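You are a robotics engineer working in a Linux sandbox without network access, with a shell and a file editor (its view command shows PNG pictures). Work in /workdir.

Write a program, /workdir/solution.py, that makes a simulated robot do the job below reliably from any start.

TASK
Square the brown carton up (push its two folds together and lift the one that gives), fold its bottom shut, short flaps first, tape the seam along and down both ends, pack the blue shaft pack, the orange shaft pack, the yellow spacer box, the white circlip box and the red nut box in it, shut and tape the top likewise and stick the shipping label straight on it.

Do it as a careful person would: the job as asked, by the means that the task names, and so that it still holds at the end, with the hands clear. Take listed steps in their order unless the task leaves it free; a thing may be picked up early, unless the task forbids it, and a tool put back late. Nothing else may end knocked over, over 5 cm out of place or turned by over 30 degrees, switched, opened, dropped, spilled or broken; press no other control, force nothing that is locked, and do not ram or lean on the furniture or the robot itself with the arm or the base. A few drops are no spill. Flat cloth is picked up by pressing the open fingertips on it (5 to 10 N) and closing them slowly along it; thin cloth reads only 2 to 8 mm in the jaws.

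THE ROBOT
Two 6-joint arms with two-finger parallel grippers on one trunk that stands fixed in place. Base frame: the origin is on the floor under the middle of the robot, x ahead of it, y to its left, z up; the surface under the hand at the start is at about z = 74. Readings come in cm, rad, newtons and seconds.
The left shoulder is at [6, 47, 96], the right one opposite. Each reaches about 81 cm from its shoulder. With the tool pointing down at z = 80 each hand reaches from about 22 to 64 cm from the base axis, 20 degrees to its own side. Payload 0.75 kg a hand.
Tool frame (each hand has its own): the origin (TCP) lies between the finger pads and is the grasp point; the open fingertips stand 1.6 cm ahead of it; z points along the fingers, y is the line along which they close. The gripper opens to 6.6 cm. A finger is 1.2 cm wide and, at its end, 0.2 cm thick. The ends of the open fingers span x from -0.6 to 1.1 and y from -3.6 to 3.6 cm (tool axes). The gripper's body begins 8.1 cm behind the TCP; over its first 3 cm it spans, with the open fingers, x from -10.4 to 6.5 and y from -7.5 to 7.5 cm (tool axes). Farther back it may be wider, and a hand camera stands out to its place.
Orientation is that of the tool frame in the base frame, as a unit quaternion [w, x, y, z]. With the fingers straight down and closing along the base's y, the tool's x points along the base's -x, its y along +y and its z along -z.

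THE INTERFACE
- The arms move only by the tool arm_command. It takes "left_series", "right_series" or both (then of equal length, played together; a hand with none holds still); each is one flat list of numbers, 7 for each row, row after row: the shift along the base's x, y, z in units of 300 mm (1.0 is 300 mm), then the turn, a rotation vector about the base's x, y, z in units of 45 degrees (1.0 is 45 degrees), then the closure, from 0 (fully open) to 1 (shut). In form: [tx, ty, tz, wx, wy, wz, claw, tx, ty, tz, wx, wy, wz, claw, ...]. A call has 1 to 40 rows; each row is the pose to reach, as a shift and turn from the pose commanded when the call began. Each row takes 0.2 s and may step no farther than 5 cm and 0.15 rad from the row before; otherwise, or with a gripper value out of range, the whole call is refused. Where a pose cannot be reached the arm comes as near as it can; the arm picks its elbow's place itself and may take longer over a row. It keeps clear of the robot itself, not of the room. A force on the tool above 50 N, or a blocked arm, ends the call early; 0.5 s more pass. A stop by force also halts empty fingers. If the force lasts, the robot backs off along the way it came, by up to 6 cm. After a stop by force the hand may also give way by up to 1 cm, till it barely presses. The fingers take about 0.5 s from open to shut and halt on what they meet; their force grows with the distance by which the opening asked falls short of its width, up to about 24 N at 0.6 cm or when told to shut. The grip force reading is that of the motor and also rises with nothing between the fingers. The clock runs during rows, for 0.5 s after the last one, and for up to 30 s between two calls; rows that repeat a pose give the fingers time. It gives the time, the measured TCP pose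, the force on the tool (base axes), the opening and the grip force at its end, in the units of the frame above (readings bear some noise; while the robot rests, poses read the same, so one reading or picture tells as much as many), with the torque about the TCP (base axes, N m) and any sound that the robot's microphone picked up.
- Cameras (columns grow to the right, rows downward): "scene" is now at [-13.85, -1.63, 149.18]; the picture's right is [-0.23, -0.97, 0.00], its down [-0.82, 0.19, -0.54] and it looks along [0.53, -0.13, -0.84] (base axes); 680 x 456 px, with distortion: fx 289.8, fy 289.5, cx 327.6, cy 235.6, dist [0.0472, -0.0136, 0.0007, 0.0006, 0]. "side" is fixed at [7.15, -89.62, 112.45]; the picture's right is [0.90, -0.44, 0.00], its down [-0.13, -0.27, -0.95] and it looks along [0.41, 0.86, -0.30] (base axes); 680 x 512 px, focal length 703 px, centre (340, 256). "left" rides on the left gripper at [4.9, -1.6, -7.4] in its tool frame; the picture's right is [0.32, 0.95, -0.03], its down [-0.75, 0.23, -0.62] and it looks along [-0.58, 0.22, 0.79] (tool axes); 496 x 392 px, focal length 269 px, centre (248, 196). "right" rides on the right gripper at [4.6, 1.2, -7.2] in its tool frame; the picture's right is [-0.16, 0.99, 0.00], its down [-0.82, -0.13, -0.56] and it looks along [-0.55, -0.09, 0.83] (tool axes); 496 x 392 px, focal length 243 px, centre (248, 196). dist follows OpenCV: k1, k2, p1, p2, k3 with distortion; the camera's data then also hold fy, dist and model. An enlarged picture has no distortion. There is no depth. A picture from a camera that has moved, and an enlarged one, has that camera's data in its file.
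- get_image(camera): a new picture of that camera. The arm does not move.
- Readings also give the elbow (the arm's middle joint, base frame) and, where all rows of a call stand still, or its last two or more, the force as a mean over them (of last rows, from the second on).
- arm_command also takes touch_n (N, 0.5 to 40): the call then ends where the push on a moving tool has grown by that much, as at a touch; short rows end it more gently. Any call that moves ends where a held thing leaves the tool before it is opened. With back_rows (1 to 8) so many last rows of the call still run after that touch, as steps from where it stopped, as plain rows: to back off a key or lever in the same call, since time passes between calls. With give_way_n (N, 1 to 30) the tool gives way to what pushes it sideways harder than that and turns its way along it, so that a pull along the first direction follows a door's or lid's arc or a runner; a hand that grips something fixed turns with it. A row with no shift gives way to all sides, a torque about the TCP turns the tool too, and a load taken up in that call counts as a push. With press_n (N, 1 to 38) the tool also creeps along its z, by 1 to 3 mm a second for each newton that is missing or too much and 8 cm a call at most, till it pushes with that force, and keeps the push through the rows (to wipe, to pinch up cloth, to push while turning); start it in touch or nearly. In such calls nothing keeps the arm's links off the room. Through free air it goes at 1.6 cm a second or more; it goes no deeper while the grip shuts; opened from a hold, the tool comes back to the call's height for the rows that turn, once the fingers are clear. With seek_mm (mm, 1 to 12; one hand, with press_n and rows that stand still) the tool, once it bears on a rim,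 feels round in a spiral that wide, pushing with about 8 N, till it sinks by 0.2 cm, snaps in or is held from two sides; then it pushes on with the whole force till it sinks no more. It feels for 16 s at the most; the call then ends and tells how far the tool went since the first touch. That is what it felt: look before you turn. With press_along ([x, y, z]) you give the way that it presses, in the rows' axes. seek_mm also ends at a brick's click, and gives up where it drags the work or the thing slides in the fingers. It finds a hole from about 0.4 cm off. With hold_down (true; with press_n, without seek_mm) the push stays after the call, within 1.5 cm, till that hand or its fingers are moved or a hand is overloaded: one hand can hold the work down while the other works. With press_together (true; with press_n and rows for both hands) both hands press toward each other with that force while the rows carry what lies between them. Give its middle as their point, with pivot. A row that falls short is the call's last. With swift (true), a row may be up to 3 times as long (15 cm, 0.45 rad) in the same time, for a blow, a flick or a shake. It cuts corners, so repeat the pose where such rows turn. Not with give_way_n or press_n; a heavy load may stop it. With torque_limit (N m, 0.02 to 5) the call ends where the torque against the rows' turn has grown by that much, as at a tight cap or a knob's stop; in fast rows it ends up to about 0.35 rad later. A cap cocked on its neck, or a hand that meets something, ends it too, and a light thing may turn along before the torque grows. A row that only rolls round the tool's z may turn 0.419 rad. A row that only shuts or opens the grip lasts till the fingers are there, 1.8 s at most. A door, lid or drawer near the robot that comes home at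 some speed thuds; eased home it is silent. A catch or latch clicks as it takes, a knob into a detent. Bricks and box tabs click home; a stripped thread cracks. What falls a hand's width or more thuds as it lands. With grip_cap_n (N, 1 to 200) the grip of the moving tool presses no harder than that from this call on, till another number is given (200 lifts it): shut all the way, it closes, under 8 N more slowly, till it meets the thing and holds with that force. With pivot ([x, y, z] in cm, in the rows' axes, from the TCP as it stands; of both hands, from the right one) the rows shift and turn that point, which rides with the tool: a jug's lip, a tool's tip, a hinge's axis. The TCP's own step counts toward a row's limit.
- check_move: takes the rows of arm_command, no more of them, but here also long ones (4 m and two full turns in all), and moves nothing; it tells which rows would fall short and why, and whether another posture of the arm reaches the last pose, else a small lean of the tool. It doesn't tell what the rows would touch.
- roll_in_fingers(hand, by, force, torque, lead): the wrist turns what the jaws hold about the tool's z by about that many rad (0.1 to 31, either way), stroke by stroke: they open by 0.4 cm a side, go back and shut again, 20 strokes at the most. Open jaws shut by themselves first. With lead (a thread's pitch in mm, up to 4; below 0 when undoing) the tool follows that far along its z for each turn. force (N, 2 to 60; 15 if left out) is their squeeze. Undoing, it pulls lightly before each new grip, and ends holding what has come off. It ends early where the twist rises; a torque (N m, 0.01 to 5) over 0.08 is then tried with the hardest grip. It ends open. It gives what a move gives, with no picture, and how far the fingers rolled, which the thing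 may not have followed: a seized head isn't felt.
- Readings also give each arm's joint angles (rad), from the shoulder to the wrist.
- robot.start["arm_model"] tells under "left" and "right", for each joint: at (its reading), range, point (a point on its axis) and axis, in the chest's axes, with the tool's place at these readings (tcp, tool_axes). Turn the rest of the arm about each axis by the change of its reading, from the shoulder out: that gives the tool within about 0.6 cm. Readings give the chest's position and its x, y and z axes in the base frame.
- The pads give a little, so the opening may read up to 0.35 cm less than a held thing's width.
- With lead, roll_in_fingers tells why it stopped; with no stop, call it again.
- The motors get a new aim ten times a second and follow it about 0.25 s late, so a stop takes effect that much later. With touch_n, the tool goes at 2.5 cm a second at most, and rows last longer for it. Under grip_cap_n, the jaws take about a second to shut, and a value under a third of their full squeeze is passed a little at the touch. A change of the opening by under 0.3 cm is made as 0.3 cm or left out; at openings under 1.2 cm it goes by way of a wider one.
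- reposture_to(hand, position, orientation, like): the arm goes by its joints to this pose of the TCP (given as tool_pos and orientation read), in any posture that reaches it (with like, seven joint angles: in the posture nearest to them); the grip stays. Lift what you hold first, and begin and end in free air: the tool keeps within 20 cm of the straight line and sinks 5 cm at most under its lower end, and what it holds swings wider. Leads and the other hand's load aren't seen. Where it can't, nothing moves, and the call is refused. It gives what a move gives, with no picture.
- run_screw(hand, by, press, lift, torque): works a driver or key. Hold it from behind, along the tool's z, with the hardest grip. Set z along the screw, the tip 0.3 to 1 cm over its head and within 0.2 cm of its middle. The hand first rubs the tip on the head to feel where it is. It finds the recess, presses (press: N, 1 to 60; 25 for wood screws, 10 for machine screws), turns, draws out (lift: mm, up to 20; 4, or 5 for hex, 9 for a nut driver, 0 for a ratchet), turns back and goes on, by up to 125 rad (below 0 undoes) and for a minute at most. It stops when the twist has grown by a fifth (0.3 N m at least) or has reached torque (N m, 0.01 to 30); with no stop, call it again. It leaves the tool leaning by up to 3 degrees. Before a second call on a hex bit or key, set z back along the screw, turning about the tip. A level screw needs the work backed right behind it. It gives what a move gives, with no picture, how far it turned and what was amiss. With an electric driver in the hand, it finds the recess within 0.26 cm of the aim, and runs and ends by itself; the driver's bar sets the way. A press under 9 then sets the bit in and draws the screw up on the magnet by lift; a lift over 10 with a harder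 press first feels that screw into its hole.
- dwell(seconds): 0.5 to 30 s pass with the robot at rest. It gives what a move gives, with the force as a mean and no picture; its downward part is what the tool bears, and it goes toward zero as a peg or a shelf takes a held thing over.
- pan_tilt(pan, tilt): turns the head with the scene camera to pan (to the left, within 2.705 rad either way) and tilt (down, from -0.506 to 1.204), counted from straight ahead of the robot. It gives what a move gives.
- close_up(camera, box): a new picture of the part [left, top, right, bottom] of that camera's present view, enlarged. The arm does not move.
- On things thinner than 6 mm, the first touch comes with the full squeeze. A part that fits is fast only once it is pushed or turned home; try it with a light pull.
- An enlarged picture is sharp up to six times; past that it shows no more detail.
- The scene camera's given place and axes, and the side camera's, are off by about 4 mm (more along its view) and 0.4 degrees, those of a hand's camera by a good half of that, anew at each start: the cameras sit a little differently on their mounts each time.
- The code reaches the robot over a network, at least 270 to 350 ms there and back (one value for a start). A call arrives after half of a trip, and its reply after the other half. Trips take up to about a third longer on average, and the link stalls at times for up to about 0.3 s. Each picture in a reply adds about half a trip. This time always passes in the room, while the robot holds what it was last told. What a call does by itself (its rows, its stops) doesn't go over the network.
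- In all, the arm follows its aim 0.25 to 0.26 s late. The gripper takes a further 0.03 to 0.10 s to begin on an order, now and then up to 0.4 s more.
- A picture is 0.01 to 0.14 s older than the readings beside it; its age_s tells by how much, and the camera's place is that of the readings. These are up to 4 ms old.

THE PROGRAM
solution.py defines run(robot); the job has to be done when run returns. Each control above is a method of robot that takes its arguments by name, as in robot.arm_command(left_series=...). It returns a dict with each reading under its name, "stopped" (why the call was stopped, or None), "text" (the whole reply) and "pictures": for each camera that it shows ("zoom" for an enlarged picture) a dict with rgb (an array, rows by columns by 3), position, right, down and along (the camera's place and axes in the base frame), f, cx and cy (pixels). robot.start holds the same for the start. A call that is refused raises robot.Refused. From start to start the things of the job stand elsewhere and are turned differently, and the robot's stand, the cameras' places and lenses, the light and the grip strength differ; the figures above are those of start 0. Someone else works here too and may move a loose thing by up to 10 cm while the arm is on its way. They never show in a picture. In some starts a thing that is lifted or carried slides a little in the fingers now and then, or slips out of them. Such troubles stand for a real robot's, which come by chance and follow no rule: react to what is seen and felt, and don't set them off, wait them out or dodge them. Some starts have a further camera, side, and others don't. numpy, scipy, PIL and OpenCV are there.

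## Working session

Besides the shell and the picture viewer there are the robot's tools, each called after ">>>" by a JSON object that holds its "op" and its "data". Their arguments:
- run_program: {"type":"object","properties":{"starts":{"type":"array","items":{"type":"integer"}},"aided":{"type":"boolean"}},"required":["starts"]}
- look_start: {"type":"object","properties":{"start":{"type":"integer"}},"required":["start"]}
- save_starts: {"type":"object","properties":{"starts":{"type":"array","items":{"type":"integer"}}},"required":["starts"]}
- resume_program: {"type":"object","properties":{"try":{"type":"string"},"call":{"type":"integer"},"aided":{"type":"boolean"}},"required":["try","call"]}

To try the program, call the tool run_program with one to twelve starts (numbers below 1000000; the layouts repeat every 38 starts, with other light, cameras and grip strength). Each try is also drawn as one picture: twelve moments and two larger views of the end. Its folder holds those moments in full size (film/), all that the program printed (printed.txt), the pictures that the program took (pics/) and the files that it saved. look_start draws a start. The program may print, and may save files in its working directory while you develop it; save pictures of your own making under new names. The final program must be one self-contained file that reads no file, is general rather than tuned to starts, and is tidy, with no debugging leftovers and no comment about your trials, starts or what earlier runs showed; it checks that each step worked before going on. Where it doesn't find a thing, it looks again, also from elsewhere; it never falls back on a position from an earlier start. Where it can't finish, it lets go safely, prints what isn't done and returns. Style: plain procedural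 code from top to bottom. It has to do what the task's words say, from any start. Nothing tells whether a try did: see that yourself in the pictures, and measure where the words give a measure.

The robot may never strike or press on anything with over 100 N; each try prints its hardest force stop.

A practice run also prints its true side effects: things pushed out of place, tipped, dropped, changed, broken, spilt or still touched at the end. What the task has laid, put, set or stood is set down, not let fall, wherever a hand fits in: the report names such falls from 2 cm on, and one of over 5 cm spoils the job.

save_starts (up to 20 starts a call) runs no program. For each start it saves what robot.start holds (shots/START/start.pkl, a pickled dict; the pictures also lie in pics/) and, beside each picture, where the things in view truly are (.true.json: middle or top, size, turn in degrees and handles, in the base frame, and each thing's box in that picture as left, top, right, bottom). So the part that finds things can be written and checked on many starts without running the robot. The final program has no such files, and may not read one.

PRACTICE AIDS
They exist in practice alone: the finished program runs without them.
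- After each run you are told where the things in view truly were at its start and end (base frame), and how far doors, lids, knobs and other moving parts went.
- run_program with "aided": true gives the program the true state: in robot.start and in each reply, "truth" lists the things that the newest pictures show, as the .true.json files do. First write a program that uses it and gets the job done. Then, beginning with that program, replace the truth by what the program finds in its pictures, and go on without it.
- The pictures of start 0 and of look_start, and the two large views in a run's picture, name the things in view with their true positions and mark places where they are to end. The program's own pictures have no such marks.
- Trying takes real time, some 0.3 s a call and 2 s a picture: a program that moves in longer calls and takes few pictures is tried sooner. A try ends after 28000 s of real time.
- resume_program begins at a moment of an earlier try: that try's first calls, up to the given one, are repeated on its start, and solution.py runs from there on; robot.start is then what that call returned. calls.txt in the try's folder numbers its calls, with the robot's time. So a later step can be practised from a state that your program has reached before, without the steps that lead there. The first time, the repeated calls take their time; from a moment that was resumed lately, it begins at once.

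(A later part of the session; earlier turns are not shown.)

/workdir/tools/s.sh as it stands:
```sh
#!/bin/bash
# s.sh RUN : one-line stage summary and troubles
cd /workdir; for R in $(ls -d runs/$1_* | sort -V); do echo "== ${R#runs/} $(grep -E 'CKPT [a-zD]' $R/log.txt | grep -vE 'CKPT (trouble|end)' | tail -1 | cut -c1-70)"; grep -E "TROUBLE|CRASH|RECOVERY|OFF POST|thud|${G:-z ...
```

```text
start 22: the program ran to its end; ended at 1586 s after 707 calls; force stops 0; side effects: none; picture: runs/109_start22/film.png
truly, at the start (base frame, cm): brown carton middle [47.5, -6.9, 75.3], turned -87.0 degrees; blue shaft pack middle [65.2, -20.6, 76.4], turned 86.0 degrees; brown carton inside top [43.1, -7.2, 83.5], turned -87.0 degrees; orange shaft pack middle [60.6, 10.5, 76.4], turned -60.0 degrees; yellow spacer box middle [36.1, 25.3, 76.8], turned -159.0 degrees; white circlip box middle [31.7, 15.5, 76.8], turned -173.0 degrees; red nut box middle [46.3, 31.1, 76.8], turned -108.0 degrees; shipping label middle [58.1, 30.3, 82.5], turned -80.0 degrees; label feeder middle [60.6, 30.7, 78.7], turned -80.0 degrees; brown carton left bottom flap middle [38.5, -1.9, 76.0], turned to 0.0 degrees (shut 90.0, open 0.0); brown carton front bottom flap middle [38.4, -7.4, 75.3], turned to 0.0 degrees (shut 90.0, open 0.0); brown carton left wall middle [47.2, -1.4, 76.0], turned to 2.0 degrees (shut 90.0, open 0.0); brown carton left top flap middle [55.9, -0.9, 76.0], turned to 0.0 degrees (shut 90.0, open 0.0); brown carton back bottom flap middle [39.3, -23.4, 76.3], turned to 0.0 degrees (shut 90.0, open 0.0); brown carton back wall middle [48.4, -22.9, 76.3], turned to 178.0 degrees (shut 90.0, open 0.0); brown carton front top flap middle [56.6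, -6.4, 75.3], turned to 0.0 degrees (shut 90.0, open 0.0)
truly, at the end (base frame, cm): brown carton middle [43.6, -11.7, 80.4], turned -52.0 degrees; blue shaft pack middle [39.3, -15.1, 77.3], turned 127.0 degrees; brown carton inside top [37.1, -16.7, 75.9], turned -52.0 degrees; orange shaft pack middle [34.9, -18.2, 77.3], turned -53.0 degrees; yellow spacer box middle [42.2, -23.3, 80.5], turned -53.0 degrees; white circlip box middle [31.9, -9.9, 80.5], turned 128.0 degrees; red nut box middle [36.9, -16.5, 80.5], turned 128.0 degrees; shipping label middle [39.9, -14.1, 85.7], turned -142.0 degrees
truly, parts that move: brown carton left bottom flap turns from 90 (shut) to 0 (open) degrees: 0 at the start, -14.2 to 104.1 on the way, 89.7 at the end; brown carton front bottom flap turns from 90 (shut) to 0 (open) degrees: 0 at the start, 0 to 90.3 on the way, 90 at the end; brown carton left wall turns from 90 (shut) to 0 (open) degrees: 2 at the start, 2 to 97.6 on the way, 91.4 at the end; brown carton left top flap turns from 90 (shut) to 0 (open) degrees: 0 at the start, -15 to 103 on the way, 89.9 at the end; brown carton back bottom flap turns from 90 (shut) to 0 (open) degrees: 0 at the start, -0.1 to 90.3 on the way, 90 at the end; brown carton back wall turns from 90 (shut) to 0 (open) degrees: 178 at the start, 45 to 178 on the way, 88.6 at the end; brown carton front top flap turns from 90 (shut) to 0 (open) degrees: 0 at the start, -10 to 90.3 on the way, 90.2 at the end; brown carton right bottom flap turns from 90 (shut) to 0 (open) degrees: -0 at the start, -16.4 to 108.2 on the way, 89.7 at the end

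start 24: the program ran to its end; ended at 1901 s after 835 calls; force stops 4, the hardest at 57 N; side effects: none; picture: runs/109_start24/film.png
truly, at the start (base frame, cm): brown carton middle [36.4, -19.2, 74.4], turned -114.0 degrees; blue shaft pack middle [60.4, -13.1, 75.4], turned -114.0 degrees; brown carton inside top [32.3, -17.4, 82.5], turned -114.0 degrees; orange shaft pack middle [56.2, -41.7, 75.4], turned 79.0 degrees; yellow spacer box middle [48.9, 0.3, 76.1], turned -44.0 degrees; white circlip box middle [45.9, 14.1, 76.0], turned 115.0 degrees; red nut box middle [35.3, 10.8, 76.0], turned 37.0 degrees; shipping label middle [60.3, 12.0, 81.5], turned -109.0 degrees; brown carton back wall middle [30.0, -33.9, 75.3], turned to 178.0 degrees (shut 90.0, open 0.0); brown carton left wall middle [38.6, -14.2, 75.0], turned to 2.0 degrees (shut 90.0, open 0.0); brown carton front top flap middle [44.8, -22.9, 74.4], turned to 0.0 degrees (shut 90.0, open 0.0); brown carton front bottom flap middle [28.0, -15.5, 74.4], turned to 0.0 degrees (shut 90.0, open 0.0); brown carton back top flap middle [38.3, -37.5, 75.3], turned to 0.0 degrees (shut 90.0, open 0.0); brown carton back bottom flap middle [21.6, -30.2, 75.3], turned to 0.0 degrees (shut 90.0, open 0.0); brown carton left top flap middle [46.6, -17.7, 75.0], turned to 0.0 degrees (shut 90.0, open 0.0); brown carton left bottom flap middle [30.6, -10.7, 75.0], turned to 0.0 degrees (shut 90.0, open 0.0)
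truly, at the end (base frame, cm): brown carton middle [44.1, -11.4, 79.4], turned -52.0 degrees; blue shaft pack middle [39.9, -14.8, 76.3], turned -52.0 degrees; brown carton inside top [37.6, -16.4, 75.0], turned -52.0 degrees; orange shaft pack middle [35.8, -18.1, 76.3], turned -52.0 degrees; yellow spacer box middle [32.6, -9.9, 79.7], turned -51.0 degrees; white circlip box middle [42.9, -23.4, 79.7], turned -52.0 degrees; red nut box middle [37.8, -16.8, 79.7], turned -52.0 degrees; shipping label middle [40.6, -14.1, 84.7], turned -141.0 degrees; red tape gun middle [43.7, -64.7, 76.9], turned 4.0 degrees
truly, parts that move: brown carton back wall turns from 90 (shut) to 0 (open) degrees: 178 at the start, 45 to 178 on the way, 90.1 at the end; brown carton left wall turns from 90 (shut) to 0 (open) degrees: 2 at the start, 2 to 99.6 on the way, 89.9 at the end; brown carton front top flap turns from 90 (shut) to 0 (open) degrees: 0 at the start, -9.7 to 90.3 on the way, 90.2 at the end; brown carton front bottom flap turns from 90 (shut) to 0 (open) degrees: 0 at the start, 0 to 90.3 on the way, 90 at the end; brown carton back top flap turns from 90 (shut) to 0 (open) degrees: 0 at the start, -10.1 to 90.3 on the way, 90.1 at the end; brown carton back bottom flap turns from 90 (shut) to 0 (open) degrees: 0 at the start, 0 to 90.3 on the way, 90 at the end; brown carton left top flap turns from 90 (shut) to 0 (open) degrees: 0 at the start, -14.5 to 101.9 on the way, 89.9 at the end; brown carton left bottom flap turns from 90 (shut) to 0 (open) degrees: 0 at the start, -15.6 to 103.1 on the way, 89.7 at the end
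Trouble in squaring the carton up: stopped in row 3 (right hand): the force on the tool passed its limit at 57 N (the readings are from after the stop); the commanded pose is now the measured one.
Trouble in squaring the carton up: stopped in row 3 (right hand): the force on the tool passed its limit at 54 N (the readings are from after the stop); the commanded pose is now the measured one.
Trouble in squaring the carton up: stopped in row 3 (right hand): the force on the tool passed its limit at 51 N (the readings are from after the stop); the commanded pose is now the measured one.
Trouble in squaring the carton up: stopped in row 3 (right hand): the force on the tool passed its limit at 50 N (the readings are from after the stop); the commanded pose is now the measured one.

start 27: the program ran to its end; ended at 1864 s after 802 calls; force stops 1, the hardest at 50 N; side effects: none; picture: runs/109_start27/film.png
truly, at the start (base frame, cm): brown carton middle [37.6, -14.5, 73.9], turned -91.0 degrees; blue shaft pack middle [59.6, -3.9, 75.0], turned -72.0 degrees; brown carton inside top [33.1, -14.4, 82.1], turned -91.0 degrees; orange shaft pack middle [58.2, -29.7, 75.0], turned -89.0 degrees; yellow spacer box middle [46.3, 10.0, 75.3], turned 172.0 degrees; white circlip box middle [46.1, 19.9, 75.3], turned -110.0 degrees; red nut box middle [31.6, 7.1, 75.5], turned -167.0 degrees; shipping label middle [63.0, 15.8, 81.1], turned -91.0 degrees; brown carton left wall middle [37.7, -9.0, 74.6], turned to 2.0 degrees (shut 90.0, open 0.0); brown carton back wall middle [37.2, -30.5, 74.9], turned to 178.0 degrees (shut 90.0, open 0.0); brown carton front bottom flap middle [28.4, -14.3, 73.9], turned to 0.0 degrees (shut 90.0, open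 0.0); brown carton left bottom flap middle [28.9, -8.8, 74.6], turned to 0.0 degrees (shut 90.0, open 0.0); brown carton front top flap middle [46.7, -14.7, 73.9], turned to 0.0 degrees (shut 90.0, open 0.0); brown carton back bottom flap middle [28.1, -30.3, 74.9], turned to 0.0 degrees (shut 90.0, open 0.0); brown carton left top flap middle [46.4, -9.2, 74.6], turned to 0.0 degrees (shut 90.0, open 0.0); brown carton back top flap middle [46.3, -30.7, 74.9], turned to 0.0 degrees (shut 90.0, open 0.0)
truly, at the end (base frame, cm): brown carton middle [43.2, -11.8, 79.0], turned -52.0 degrees; blue shaft pack middle [39.0, -14.6, 75.9], turned 128.0 degrees; brown carton inside top [36.8, -16.8, 74.5], turned -52.0 degrees; orange shaft pack middle [34.6, -18.2, 75.9], turned 127.0 degrees; yellow spacer box middle [41.8, -23.5, 79.1], turned 128.0 degrees; white circlip box middle [31.4, -10.2, 79.1], turned 127.0 degrees; red nut box middle [36.5, -16.6, 79.1], turned 128.0 degrees; shipping label middle [39.7, -14.1, 84.3], turned -141.0 degrees; red tape gun middle [45.6, -59.5, 76.5], turned 59.0 degrees
truly, parts that move: brown carton left wall turns from 90 (shut) to 0 (open) degrees: 2 at the start, 2 to 98.9 on the way, 92 at the end; brown carton back wall turns from 90 (shut) to 0 (open) degrees: 178 at the start, 45 to 178 on the way, 88 at the end; brown carton front bottom flap turns from 90 (shut) to 0 (open) degrees: 0 at the start, 0 to 90.3 on the way, 90 at the end; brown carton left bottom flap turns from 90 (shut) to 0 (open) degrees: 0 at the start, -15.4 to 103.4 on the way, 89.7 at the end; brown carton front top flap turns from 90 (shut) to 0 (open) degrees: 0 at the start, -10.6 to 90.3 on the way, 90.2 at the end; brown carton back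 bottom flap turns from 90 (shut) to 0 (open) degrees: 0 at the start, 0 to 90.3 on the way, 90 at the end; brown carton left top flap turns from 90 (shut) to 0 (open) degrees: 0 at the start, -15.9 to 103.3 on the way, 89.9 at the end; brown carton back top flap turns from 90 (shut) to 0 (open) degrees: 0 at the start, -10.3 to 90.3 on the way, 90.1 at the end
Trouble in making room: stopped in row 4 (left hand): the force on the tool passed its limit at 50 N (the readings are from after the stop); the commanded pose is now the measured one.
Trouble in making room: the yellow spacer box is too heavy at this reach.
Trouble in making room: stopped in row 11 (left hand): the held thing left the tool; the commanded pose is now the measured one.
Trouble in spreading its flaps: the flaps do not stay apart.

start 29: the program ran to its end; ended at 1491 s after 675 calls; force stops 0; side effects: none; picture: runs/109_start29/film.png
truly, at the start (base frame, cm): brown carton middle [41.4, -12.5, 73.9], turned -107.0 degrees; blue shaft pack middle [58.3, -39.5, 75.0], turned -104.0 degrees; brown carton inside top [37.1, -11.2, 82.1], turned -107.0 degrees; orange shaft pack middle [63.1, -6.0, 75.0], turned -111.0 degrees; yellow spacer box middle [32.9, 14.5, 75.4], turned 158.0 degrees; white circlip box middle [48.0, 27.0, 75.4], turned 87.0 degrees; red nut box middle [45.3, 10.9, 75.4], turned 59.0 degrees; shipping label middle [60.4, 18.5, 81.1], turned -109.0 degrees; brown carton left wall middle [43.0, -7.3, 74.6], turned to 2.0 degrees (shut 90.0, open 0.0); brown carton front bottom flap middle [32.6, -9.8, 73.9], turned to 0.0 degrees (shut 90.0, open 0.0); brown carton left bottom flap middle [34.6, -4.7, 74.6], turned to 0.0 degrees (shut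 90.0, open 0.0); brown carton front top flap middle [50.1, -15.2, 73.9], turned to 0.0 degrees (shut 90.0, open 0.0); brown carton back wall middle [36.6, -27.8, 74.9], turned to 178.0 degrees (shut 90.0, open 0.0); brown carton left top flap middle [51.3, -9.9, 74.6], turned to 0.0 degrees (shut 90.0, open 0.0); brown carton back bottom flap middle [27.9, -25.1, 74.9], turned to 0.0 degrees (shut 90.0, open 0.0); brown carton back top flap middle [45.4, -30.5, 74.9], turned to 0.0 degrees (shut 90.0, open 0.0)
truly, at the end (base frame, cm): brown carton middle [43.2, -11.2, 79.0], turned -52.0 degrees; blue shaft pack middle [38.8, -14.4, 75.9], turned -51.0 degrees; brown carton inside top [36.8, -16.2, 74.5], turned -52.0 degrees; orange shaft pack middle [34.4, -17.7, 75.9], turned -50.0 degrees; yellow spacer box middle [41.8, -22.8, 79.1], turned -52.0 degrees; white circlip box middle [31.3, -9.5, 79.1], turned 128.0 degrees; red nut box middle [36.6, -16.0, 79.1], turned -52.0 degrees; shipping label middle [39.7, -13.8, 84.3], turned -142.0 degrees; red tape gun middle [42.8, -59.3, 76.5], turned -16.0 degrees
truly, parts that move: brown carton left wall turns from 90 (shut) to 0 (open) degrees: 2 at the start, 2 to 99.3 on the way, 92 at the end; brown carton front bottom flap turns from 90 (shut) to 0 (open) degrees: 0 at the start, 0 to 90.3 on the way, 90 at the end; brown carton left bottom flap turns from 90 (shut) to 0 (open) degrees: 0 at the start, -14.3 to 103.1 on the way, 89.7 at the end; brown carton front top flap turns from 90 (shut) to 0 (open) degrees: 0 at the start, -9.2 to 90.3 on the way, 90.2 at the end; brown carton back wall turns from 90 (shut) to 0 (open) degrees: 178 at the start, 45 to 178 on the way, 88 at the end; brown carton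 left top flap turns from 90 (shut) to 0 (open) degrees: 0 at the start, -14.7 to 104.2 on the way, 89.9 at the end; brown carton back bottom flap turns from 90 (shut) to 0 (open) degrees: 0 at the start, 0 to 90.3 on the way, 90 at the end; brown carton back top flap turns from 90 (shut) to 0 (open) degrees: 0 at the start, -8.8 to 90.3 on the way, 90.1 at the end

start 30: the program ran to its end; ended at 1590 s after 671 calls; force stops 0; side effects: none; picture: runs/109_start30/film.png
truly, at the start (base frame, cm): brown carton middle [45.8, 2.0, 74.4], turned -83.0 degrees; blue shaft pack middle [66.9, -18.5, 75.4], turned 91.0 degrees; brown carton inside top [41.4, 1.4, 82.6], turned -83.0 degrees; orange shaft pack middle [66.9, 12.1, 75.4], turned 86.0 degrees; yellow spacer box middle [45.1, 41.6, 76.0], turned -65.0 degrees; white circlip box middle [38.8, 26.6, 76.0], turned -20.0 degrees; red nut box middle [34.9, 41.3, 76.0], turned -154.0 degrees; shipping label middle [57.6, 35.2, 81.5], turned -121.0 degrees; brown carton front bottom flap middle [36.7, 0.9, 74.4], turned to 0.0 degrees (shut 90.0, open 0.0); brown carton left bottom flap middle [36.5, 6.4, 75.1], turned to 0.0 degrees (shut 90.0, open 0.0); brown carton back bottom flap middle [38.6, -15.0, 75.3], turned to 0.0 degrees (shut 90.0, open 0.0); brown carton left wall middle [45.1, 7.5, 75.1], turned to 2.0 degrees (shut 90.0, open 0.0); brown carton back wall middle [47.7, -13.9, 75.3], turned to 178.0 degrees (shut 90.0, open 0.0); label feeder middle [59.8, 33.9, 77.8], turned -121.0 degrees; brown carton left top flap middle [53.8, 8.5, 75.1], turned to 0.0 degrees (shut 90.0, open 0.0); brown carton front top flap middle [54.9, 3.1, 74.4], turned to 0.0 degrees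 (shut 90.0, open 0.0)
truly, at the end (base frame, cm): brown carton middle [47.6, -11.2, 79.5], turned -52.0 degrees; blue shaft pack middle [43.1, -14.5, 76.4], turned 130.0 degrees; brown carton inside top [41.2, -16.2, 75.0], turned -52.0 degrees; orange shaft pack middle [38.8, -17.7, 76.4], turned 128.0 degrees; yellow spacer box middle [35.6, -9.4, 79.7], turned -52.0 degrees; white circlip box middle [46.3, -23.0, 79.7], turned -52.0 degrees; red nut box middle [41.0, -16.4, 79.7], turned -53.0 degrees; shipping label middle [43.9, -13.2, 84.8], turned -141.0 degrees
truly, parts that move: brown carton front bottom flap turns from 90 (shut) to 0 (open) degrees: 0 at the start, -0.2 to 90.3 on the way, 90 at the end; brown carton left bottom flap turns from 90 (shut) to 0 (open) degrees: 0 at the start, -15.4 to 105.3 on the way, 89.7 at the end; brown carton back bottom flap turns from 90 (shut) to 0 (open) degrees: 0 at the start, -0.6 to 90.3 on the way, 90 at the end; brown carton left wall turns from 90 (shut) to 0 (open) degrees: 2 at the start, 2 to 99.2 on the way, 92 at the end; brown carton back wall turns from 90 (shut) to 0 (open) degrees: 178 at the start, 45 to 178 on the way, 88 at the end; brown carton left top flap turns from 90 (shut) to 0 (open) degrees: 0 at the start, -15.5 to 104.5 on the way, 89.9 at the end; brown carton front top flap turns from 90 (shut) to 0 (open) degrees: 0 at the start, -9.7 to 90.3 on the way, 90.2 at the end; brown carton back top flap turns from 90 (shut) to 0 (open) degrees: 0 at the start, -10.1 to 90.3 on the way, 90.1 at the end
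```

```bash
cd /workdir && G='RETRY' W=230 tools/s.sh 109 | head -80; wc -l prog/*.py
```

```text
== 109_start4 737 CKPT DONE t 1678.50 cpu 84.99
== 109_start11 138 CKPT making room t 277.90 cpu 35.05
156 TROUBLE stopped in row 7 (left hand): the held thing left the tool; the commanded pose is now the measured one (make_room:2397 clear_boxes:2389 move_aside:2368 put_down:1818 move:502 follow:370 go_on_after:399)
179 TROUBLE the fingers do not get round the red nut box (make_room:2397 clear_boxes:2389 move_aside:2367 take:1761 grasp:1756 close_on:1740)
201 TROUBLE the fingers do not get round the red nut box (make_room:2397 clear_boxes:2389 move_aside:2367 take:1761 grasp:1756 close_on:1740)
223 TROUBLE the fingers do not get round the red nut box (make_room:2397 clear_boxes:2389 move_aside:2367 take:1761 grasp:1756 close_on:1740)
245 TROUBLE the fingers do not get round the red nut box (make_room:2397 clear_boxes:2389 move_aside:2367 take:1761 grasp:1756 close_on:1740)
== 109_start17 460 CKPT packing the orange shaft pack t 1087.70 cpu 70.46
477 ! (heard: thud, thud)
520 TROUBLE the orange shaft pack is not to be found (pack:2436 draw_nearer:2300 find:986)
571 TROUBLE the orange shaft pack is not to be found (pack:2428 find:986)
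621 TROUBLE the orange shaft pack is not to be found (pack:2428 find:986)
672 TROUBLE the orange shaft pack is not to be found (pack:2428 find:986)
723 TROUBLE the orange shaft pack is not to be found (pack:2428 find:986)
== 109_start18 786 CKPT DONE t 1843.90 cpu 189.91
421 TROUBLE stopped in row 27 (left hand): the held thing left the tool; the commanded pose is now the measured one (pack:2435 cleared_drawing_plan:2272 clear_boxes:2389 move_aside:2368 put_down:1816 travel:583 travel_to_posture:5
== 109_start22 707 CKPT DONE t 1583.80 cpu 99.30
== 109_start24 835 CKPT DONE t 1898.60 cpu 99.79
193 TROUBLE stopped in row 3 (right hand): the force on the tool passed its limit at 57 N (the readings are from after the stop); the commanded pose is now the measured one (square_up:1395 drag_to_roomier_place:1320 along:1460 mov
216 TROUBLE stopped in row 3 (right hand): the force on the tool passed its limit at 54 N (the readings are from after the stop); the commanded pose is now the measured one (square_up:1395 drag_to_roomier_place:1320 along:1460 mov
239 TROUBLE stopped in row 3 (right hand): the force on the tool passed its limit at 51 N (the readings are from after the stop); the commanded pose is now the measured one (square_up:1395 drag_to_roomier_place:1320 along:1460 mov
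262 TROUBLE stopped in row 3 (right hand): the force on the tool passed its limit at 50 N (the readings are from after the stop); the commanded pose is now the measured one (square_up:1395 drag_to_roomier_place:1320 along:1460 mov
== 109_start27 802 CKPT DONE t 1861.80 cpu 104.34
169 TROUBLE stopped in row 4 (left hand): the force on the tool passed its limit at 50 N (the readings are from after the stop); the commanded pose is now the measured one (make_room:2397 clear_boxes:2389 move_aside:2368 put_down:
198 TROUBLE the yellow spacer box is too heavy at this reach (make_room:2397 clear_boxes:2389 move_aside:2367 take:1767)
225 TROUBLE stopped in row 11 (left hand): the held thing left the tool; the commanded pose is now the measured one (make_room:2397 clear_boxes:2389 move_aside:2368 put_down:1816 travel:583 travel_to_posture:575 follow:370 go_on_a
472 TROUBLE the flaps do not stay apart (splay_flaps:2112)
== 109_start29 675 CKPT DONE t 1488.80 cpu 85.79
== 109_start30 671 CKPT DONE t 1588.20 cpu 98.99
== 109_start44 774 CKPT DONE t 1786.40 cpu 96.04
446 TROUBLE the orange shaft pack is not in the jaws (pack:2436 draw_nearer:2289)
503 TROUBLE the fingers do not get round the yellow spacer box (pack:2434 move_aside:2367 take:1761 grasp:1756 close_on:1740)
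== 109_start50 723 CKPT DONE t 1690.90 cpu 93.29
159 TROUBLE the fingers do not get round the yellow spacer box (make_room:2397 clear_boxes:2389 move_aside:2367 take:1761 grasp:1756 close_on:1740)
== 109_start54 684 CKPT DONE t 1534.50 cpu 92.84
161 TROUBLE the yellow spacer box was moved (make_room:2397 clear_boxes:2389 move_aside:2367 take:1761 grasp:1754 come_around:1707 check_unmoved:1700)
   607 prog/a_core.py
    54 prog/b_look.py
   122 prog/c_outline.py
   197 prog/d_things.py
    94 prog/dev.py
   191 prog/e_calibrate.py
   224 prog/f_square.py
   135 prog/g_carry.py
   141 prog/h_shut.py
   144 prog/i_take.py
   203 prog/j_tape.py
    48 prog/k_flip.py
   374 prog/l_pack.py
   108 prog/m_label.py
    65 prog/n_run.py
  2707 total
```

```bash
cd /workdir && cat prog/l_pack.py
```

```text
# ------------------------------------------------------------------ packing

FLOOR = BOARD / 2 - HINGE_HEIGHTS[1]
# Where things go in the carton, as u, w and the height that they rest on: the packs side by side, the boxes in a row on them.
PACK_SLOTS = [(0, across, FLOOR) for across in (2.5, -2.5)]
BOX_SLOTS = [(way, 0, FLOOR + 2.8) for way in (8.8, -8.2, 0.3)]
BOX_CORNER = np.array([28.0, 32.0])   # boxes that are in the way go as near to here as they can
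# Ways to take a pack or box, the easiest first: from which end, and how far the hand leans along it and across it.
MOVING_GRIPS = sorted(itertools.product((0, 180), range(-32, 57, 8), (0, 7, -7, 13, -13, 20, -20, 26, -26)),
                      key=lambda grip: abs(grip[1]) + 3 * abs(grip[2]))
LIFTING_GRIPS = [grip for grip in MOVING_GRIPS if grip[1] <= 32 and abs(grip[2]) <= 13]
DRAWING_GRIPS = sorted(itertools.product((0, 180), range(-12, 49, 12), (0, 9, -9, 18, -18, 25, -25, 31, -31, 34, -34)),
                       key=lambda grip: abs(grip[1] - 13) + 3 * abs(grip[2]))


def splay_flaps():
    """Bends the upper flaps outward to give a hand room between them."""
    see_standing()
    bend_flaps_outward(X, -Y)
    for hand in HANDS:
        park(hand)
    see_standing(SPREAD, OPEN)
    if max(world["upper flaps"][::2]) > -4:
        raise Trouble("the flaps do not stay apart")


@functools.cache
def leaning_fingers(end, slant, sideways):
    return turn(Z, end) @ turn(X, sideways) @ tool(lean(X, slant), x=-X)


def around(block, end, slant, sideways, back=0.0, offset=0.0, play=1.8):
    """A pose with a finger on each side of a pack or box. The hand leans by slant along it and by sideways across it."""
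    half = block[2]
    opening = min(2 * half[1] + play, FULL_OPENING)
    fingers = leaning_fingers(end, slant, sideways)
    lowest = 0.55 + (opening / 2 - 0.6) * abs(cos_sin(sideways)[1]) + 0.6 * abs(cos_sin(slant)[1])
    depth = 0.4 + min(half[2] - lowest, 0.8)
    return in_frame(block, [offset, 0, 0.4] - (depth / fingers[2, 2] + back) * fingers[:, 2], fingers, opening)


def route_around(block, grip, offset=0.0):
    return [around(block, *grip, back, offset, play) for back, play in ((10, 1.8), (3.5, 1.8), (0, 1.8), (0, 0.8))]


def likely_grips(hand, name, block, grips, offset, weight, margin=0.08):
    """Those of the grips that a hand has the reach, the strength and the room for."""
    fingers = block[1] @ np.array([leaning_fingers(*grip) for grip in grips])
    tips = block[0] + offset * block[1][:, 0] + 0.4 * Z - fingers[:, :, 2] / fingers[:, 2:, 2] / 2
    joints = postures_for(hand, tips, fingers)
    fit = (joint_margin(joints).max(1) > margin) & (strength_to_spare(hand, tips, fingers, weight) > 0.3)
    if fit.any():
        fit[fit] = clearance(hand, joints[fit, 0], 2 * block[2][1] + 1, (name, "table", *HANDS)) > 0
    return list(itertools.compress(grips, fit))


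def room_to_grip(hand, name, block, grip):
    """How much room a hand has to take a pack or box that lies like this block."""
    return room_along(hand, route_around(block, grip) + [around((block[0] + 5 * Z, *block[1:]), *grip)], (name, "table", *HANDS))


def route_into(hand, name, slot, slant, pitch, carried_at, opening):
    """Poses that lower a thing, whose middle is at carried_at in the tool's axes, into a slot. The hand leans to the carton's middle."""
    inward, half = SIDE[hand] * X, things[name][2]
    fingers = turn(X, 4.6 * slot[1]) @ tool(lean(inward, slant), x=-inward)
    return [on_carton(slot + (half[2] + 0.3 + 0.1 * abs(slot[1]) + up) * Z - fingers @ carried_at, fingers, opening)
            for up in (15 - slot[2] + half[0] * abs(cos_sin(pitch)[1]), 2, 0)]


def packing_plan(name, block, slots, reserve=0.0):
    """The best hand, grip, slot and slant in the carton for a thing that lies like this block, or None."""
    @functools.cache
    def room_at_table(hand, grip):
        return room_to_grip(hand, name, block, grip)

    @functools.cache
    def room_in_carton(hand, slot, slant, pitch):
        return room_along(hand, route_into(hand, name, slot, slant, pitch, -0.8 * Z, 2 * block[2][1] + 1), ("table", *HANDS))

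    def awkwardness(hand, grip, slot, slant):
        roll = 4.6 * slot[1] * SIDE[hand] - grip[2]
        return abs(grip[1]) + 3 * abs(grip[2]) + abs(roll) + 5 * abs(slant - grip[1]) + 40 * slots.index(slot) * (name in BOXES)

    plans = sorted(((hand, grip, slot, grip[1] + pitch) for hand in HANDS
                    for grip in likely_grips(hand, name, block, LIFTING_GRIPS, 0, WEIGHTS[name] + 0.4 * reserve)
                    for slot in slots for pitch in (0, 4, -8, 8, -16)), key=lambda plan: awkwardness(*plan))
    for least, least_inside in ((1.0, 0.3), (0.2 + 0.7 * reserve, 0.35 * reserve - 0.1), (0.2 + 0.7 * reserve, 1.45 * reserve - 1.2)):
        for hand, grip, slot, slant in plans:
            if room_at_table(hand, grip) > least and room_in_carton(hand, slot, slant, slant - grip[1]) > least_inside:
                return hand, grip, slot, slant
    return None


def drawn(block, offset, swing, pull, lift=0.0):
    """Where a pack that is held at an offset from its middle lies, when it is swung round its other end, pulled and lifted."""
    (middle, axes, half), end = block, np.sign(offset)
    turned = axes @ turn(Z, swing) @ turn(Y, -end * np.degrees(lift / (2 * half[0])))
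    return middle + end * ((half[0] + pull) * turned[:, 0] - half[0] * axes[:, 0]), turned, half


def stages_of(name, draws):
    """How a pack lies before and after each stroke (swing, pull) of the draws (hand, offset, strokes)."""
    stages = [things[name]]
    for _, offset, strokes in draws:
        for stroke in strokes:
            stages.append(drawn(stages[-1], offset, *stroke))
    return stages


def drawing_route(name, draw, grip):
    """Poses that take a pack near one end, draw it over the table and leave it. Out of leaning fingers it rolls a little away."""
    offset, stages, tilt = draw[1], stages_of(name, [draw]), leaning_fingers(*grip)[1, 2]
    middle, axes, half = stages[-1]
    before_rolling = (middle - 3.5 * tilt * abs(tilt) * axes[:, 1], axes, half)
    return (route_around(stages[0], grip, offset) + [around(drawn(block, offset, 0, 0, 1.3), *grip, 0, offset, 0.8) for block in stages]
            + [around(before_rolling, *grip, back, offset, 0.8) for back in (0, 0.3, 6)])


def trips(before, after, offset):
    """Whether the end of a pack that lies on the table would be pushed against the mat's edge."""
    gaps = [gap_to(middle - np.sign(offset) * half[0] * axes[:, 0], [world["mat"]]) for middle, axes, half in (before, after)]
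    return gaps[0] > -2 and gaps[1] < min(gaps[0], 2)


def upright(grips, most):
    """Those of the grips that lean across the thing by no more than this."""
    return [grip for grip in grips if abs(grip[2]) <= most]


def drawing_plan(name, slots, careful=True):
    """Searches for draws that bring a pack to where it can be lifted. Gives them and the grip for the first, or None.

    A careful plan leaves its later draws a reserve, as a pack does not end just where it is drawn to.
    """
    first_gap, first_grips, queue, seen = gap_to_others(name, things[name]) - 0.4, {}, [], set()

    def offer(effort, block, grips, draws):
        way_to_go = min(length((block[0] - shoulder(hand)) * FLAT) for hand in HANDS)
        if grips:
            heapq.heappush(queue, (effort + way_to_go, draws, effort, block, grips))

    def offer_new_draws(effort, block, draws):
        for hand, share in itertools.product(HANDS, (0.88, -0.88, 0.6, -0.6) if name in PACKS else (0.6, -0.6)):
            offer(effort + 18 - 12 * abs(share), block, upright(DRAWING_GRIPS, 25 if draws and careful else 90), draws + [(hand, share * block[2][0], ())])

    @functools.cache
    def best_grip(draw):
        return most_room(draw[0], first_grips[draw], lambda *grip: drawing_route(name, draw, grip), (name, "table", *HANDS), 0.3)

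    offer_new_draws(0, things[name], [])
    while queue and len(seen) < 12000:
        _, draws, effort, block, grips = heapq.heappop(queue)
        hand, offset, strokes = draws[-1]
        state = (hand, offset, not strokes, *np.round(block[0] / 2), round(yaw_of(block[1][:, 0]) / 8))
        if state in seen or gap_to_others(name, block) < min(1.6 if draws[1:] and careful else 0.8, first_gap):
            continue
        if draws[1:] and best_grip(draws[0])[0] < -0.4:
            continue
        seen.add(state)
        grips = likely_grips(hand, name, block, grips, offset, 0, 0.14 if draws[1:] and careful else 0.04)
        if not grips:
            continue
        first_grips.setdefault(draws[0], grips)
        for swing, pull in ((8, 0), (-8, 0), (0, 3), (0, -3)):
            after = drawn(block, offset, swing, pull)
            if pull >= 0 or not trips(block, after, offset):
                offer(effort + 1 + 2 * (pull < 0), after, upright(grips, 90 if pull >= 0 else 18 if careful else 25),
                      draws[:-1] + [(hand, offset, (*strokes, (swing, pull)))])
        if strokes:
            offer_new_draws(effort + abs(grips[0][2]) / 6, block, draws)
            if packing_plan(name, block, slots, 1.0) and best_grip(draws[0])[0] > -0.4:
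                note("search", len(seen), len(draws))  # dev
                return draws, best_grip(draws[0])[1]
    note("search", len(seen), "failed")  # dev
    return drawing_plan(name, slots, False) if careful else None


def cleared_drawing_plan(name, slots):
    """Moves the boxes off the way that a thing is best drawn along, and gives the plan for drawing it."""
    boxes = {box: solids.pop(box) for box in BOXES if box in solids}
    plan = drawing_plan(name, slots)
    solids.update(boxes)
    for margin in (3, 9) if plan else ():
        clear_boxes([(middle, axes, half + margin) for middle, axes, half in stages_of(name, plan[0])], 1)
        if among_boxes := drawing_plan(name, slots):
            return among_boxes
    return None


def draw_nearer(name, draws, grip):
    """A pack is too heavy to lift at arm's length, so it is first drawn nearer by one end."""
    hand = draws[0][0]
    note("draw", name, hand, draws[0][1], "".join({8: "L", -8: "R", 3: "p", -3: "X"}[sum(s)] for s in draws[0][2]), grip)  # dev
    park(OTHER[hand])
    come_around(hand, name, lambda: drawing_route(name, draws[0], grip))
    route = drawing_route(name, draws[0], grip)
    move(step=0.9, hold=1, **{hand: route[2:4]})
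    set_jaws(0, [hand], SQUEEZES[name])
    show("end grip", [hand])  # dev
    if not gripped(hand, name):
        raise Trouble(f"the {name} is not in the jaws")
    move(step=0.4, hold=1, push={hand: WEIGHTS[name] / 2 * Z}, **{hand: [(*route[4][:2], 0)]})
    move(step=0.8, swing=3, **{hand: [(*pose[:2], 0) for pose in route[5:-3]]})
    show("drawn", [hand])  # dev
    move(step=0.4, push={hand: 0 * Z}, **{hand: [(*route[-3][:2], 0)]})
    move(hold=3, **{hand: [(*route[-2][:2], 5.5)]})
    move(**{hand: [(*route[-1][:2], 5.5)]})
    note_place(name, stages_of(name, draws[:1])[-1])
    note("expected", things[name][0], yaw_of(things[name][1][:, 0]))  # dev
    if not confirmed(name, look(hand)):
        park(hand)
        find(name)


def raking_route(name, side, share, yaw, angle, beyond):
    """Poses that hook the shut fingers over a thing's top edge on one side, and draw it back, though not against the mat's edge."""
    (middle, axes, half), away = things[name], heading(yaw)
    fingers, spot = tool(lean(away, angle), x=-Z), half * share * heading(side + 90)
    tip = spot + half * (heading(side) + Z) + beyond * (away - 0.33 * Z) - 0.6 * fingers[:, 0]
    pull = np.clip(abs(gap_to(middle + axes @ (spot - half * heading(side)), [world["mat"]])), 1.5, 4)
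    return [in_frame(things[name], tip - back * away + up * Z, fingers, 0) for back, up in ((4, 7), (0, 2), (0, 0), (pull, 0), (pull, 5))]


def raking_plan(name):
    """The hand, and the numbers for the raking route, with which a thing is raked onto free table; or None."""
    middle, axes, half = things[name]
    spots = list(itertools.product((90, 270), (0.8, -0.8, 0.92, -0.92))) * (name in PACKS) + [(side, 0) for side in (0, 90, 180, 270)]
    for beyond, angle, swivel, hand, (side, share) in itertools.product((1, 0.6), (54, 61, 48), (0, 8, -8, 16, -16), HANDS, spots):
        yaw = swivel + yaw_of((middle - shoulder(hand)) @ axes + half * share * heading(side + 90))
        route = raking_route(name, side, share, yaw, angle, beyond)
        raked_part = (route[3][0] * FLAT + middle * Z - 3 * axes @ heading(yaw), axes, np.minimum(half, 4))
        if heading(yaw) @ heading(side) > 0.75 and gap_to_others(name, raked_part) > 0.3 and room_along(hand, route, (name, "table", *HANDS)) > -0.3:
            return hand, (side, share, yaw, angle, beyond)
    return None


def rake_nearer(name):
    """What lies too far off to be gripped is raked a little nearer."""
    plan = raking_plan(name)
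    note("rake", name, plan)  # dev
    if not plan:
        raise Trouble(f"the {name} is out of reach")
    hand, way = plan
    park(OTHER[hand])
    come_around(hand, name, lambda: raking_route(name, *way))
    route = raking_route(name, *way)
    move(step=0.5, **{hand: route[2:3]})
    exert(**{hand: -10 * Z})
    move(step=0.3, **{hand: route[3:4]})
    exert(**{hand: 0 * Z})
    move(**{hand: route[4:]})
    park(hand)
    find(name)


def moving_plan(name, suits):
    """The hand, grip and block with which a box gets to a free spot that suits(block), near to the left arm, or None."""
    def with_fingers(block):
        return (*block[:2], block[2] + 1.6 * Y)

    middle, _, half = things[name]
    others = [with_fingers(things[box]) for box in BOXES if box != name and box in solids]
    spots = np.array(sorted(itertools.product(range(22, 60), range(-10, 51), [middle[2]]), key=lambda spot: length(spot[:2] - BOX_CORNER)))
    spots = spots[(gap_to(spots, [world["table top"]]) < -3.2) & (gap_to(spots, all_but(name)) > 4.5)]
    rooms = {(hand, grip): room_to_grip(hand, name, things[name], grip) for hand in HANDS for grip in MOVING_GRIPS}
    for least, hand in itertools.product((0.5, 0, -0.4, -0.7, -1), HANDS):
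        grips = {(*grip[:2], 0): grip for grip in MOVING_GRIPS[::-1] if rooms[hand, grip] > least}
        for spot, yaw in itertools.product(spots if grips else (), (90, -90, 60, -120, 120, -60, 0, 180)):
            goal = (spot, turn(Z, yaw), half)
            if gap_to(outline_of(goal), others).min() > 1 and gap_to_others(name, with_fingers(goal)) > 1 and suits(goal):
                for squared in likely_grips(hand, name, goal, [grip for grip in MOVING_GRIPS if grip in grips], 0, 0):
                    if room_to_grip(hand, name, goal, squared) > 0.7:
                        return hand, grips[squared], goal
    return None


def move_aside(name, hand, grip, goal):
    note("aside", name, hand, grip, things[name][0], goal[0], yaw_of(goal[1][:, 0]))  # dev
    take(hand, name, lambda: route_around(things[name], grip))
    put_down(hand, goal)
    park(hand)


def well_placed(name, zones, margin, block):
    """Whether a box would be out of the zones, and could be taken while the carton stands open at the packing place."""
    if gap_to(outline_of(block), zones).min() < margin:
        return False
    x, y, yaw = world["packing place"]
    with carton_imagined(carton_blocks([x, y, world["table"] + CARTON_HALF[2]], turn(Z, yaw), SPREAD, SHUT)):
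        return any(room_to_grip("left", name, block, grip) > 0.8 for grip in likely_grips("left", name, block, MOVING_GRIPS, 0, 0))


def clear_boxes(zones, rounds):
    """Moves the boxes out of the zones. From the second round on, all are moved closer together to make room."""
    boxes = sorted((name for name in BOXES if name in solids), key=lambda name: length(find(name)[0][:2] - BOX_CORNER))
    for k, name in enumerate(boxes * rounds):
        misplaced = [box for box in boxes if not well_placed(box, zones, 0, things[box])]
        if name in misplaced or (misplaced and k >= len(boxes)):
            plan = moving_plan(name, functools.partial(well_placed, name, zones, 0.7))
            if plan and (name in misplaced or length(plan[2][0] - things[name][0]) > 1.2):
                move_aside(name, *plan)


def make_room():
    """Moves the boxes away from where the carton is going to be handled."""
    middle, axes, half = find(CARTON)
    needed = [(middle - 24 * axes[:, 0], axes, np.array([4.0, 3.0, 9.0])), (middle - 22 * axes[:, 0], axes, np.array([3.5, 13.5, 9.0])),
              (*standing_frame(*world["packing place"]), CARTON_HALF + [2, 2, 20])]
    clear_boxes(needed, 3)
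    if any(gap_to(outline_of(things[name]), needed).min() < -1 for name in BOXES):
        raise Trouble("a box is in the carton's way")


def slipped_in(name, slots):
    """Looks whether a thing that has left the fingers over the carton lies in it. If so, it is noted as packed."""
    (middle, axes, half), carton = things[name], things[CARTON]
    if gap_to(middle, [carton]) > 0:
        return False
    slot = min(slots, key=lambda slot: length(carton[0] + carton[1] @ slot - middle))
    start = middle * FLAT + (carton[0][2] + slot[2] + half[2]) * Z
    for hand in HANDS:
        if view := peek(hand, start):
            _, agreement, seen = best_fit(view, name.split()[0], hidden_part(view), lambda n: as_parts([(start + n[:3], axes @ turn(Z, n[3]), half)]),
                                          [[0, 0, 0, yaw] for yaw in (0, 15, -15)], [1.5, 1.5, 0.3, 10], 0.4)
            dev_view("slipped", view); note("slipped in", name, agreement, seen)  # dev
            park(hand)
            if agreement > 0.55 and seen > 0.3:
                world["packed"][name] = slot
                del solids[name]
                return True
    return False


def pack(name):
    """Puts a pack or box into one of the free slots."""
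    slots = [slot for slot in (PACK_SLOTS if name in PACKS else BOX_SLOTS) if slot not in world["packed"].values()]
    see_standing()
    if slipped_in(name, slots):
        return
    find(name)
    for _ in range(9):
        plan = packing_plan(name, things[name], slots)
        if plan:
            break
        if name in BOXES and (detour := moving_plan(name, lambda block: packing_plan(name, block, slots))):
            move_aside(name, *detour)
        elif drawing := cleared_drawing_plan(name, slots):
            draw_nearer(name, *drawing)
        else:
            rake_nearer(name)
    if not plan:
        raise Trouble(f"no hand can bring the {name} to the carton")
    hand, grip, slot, slant = plan
    note("plan", name, plan)  # dev
    park(OTHER[hand])
    take(hand, name, lambda: route_around(things[name], grip))

    def route():
        return route_into(hand, name, slot, slant, slant - grip[1], arms[hand]["weight point"], 0)

    travel(hand, route())
    see_in_hand(hand)
    see_standing()
    above, nearly, down = route()
    move(step=1, hold=1, **{hand: [above, nearly]})
    move(step=0.4, hold=1, **{hand: [down]})
    show("down", [hand]); dev_inside(hand)  # dev
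    if pose_now(hand)[0][2] > down[0][2] + 1.4 or not gripped(hand, name):
        raise Trouble(f"the {name} does not get down into the carton")
    release(hand, min(2 * things[name][2][1] + 1.2, FULL_OPENING))
    world["packed"][name] = slot
    move(step=1.2, **{hand: [shifted(hand, above[0] - down[0])]})
    dev_inside(hand)  # dev
    park(hand)
```

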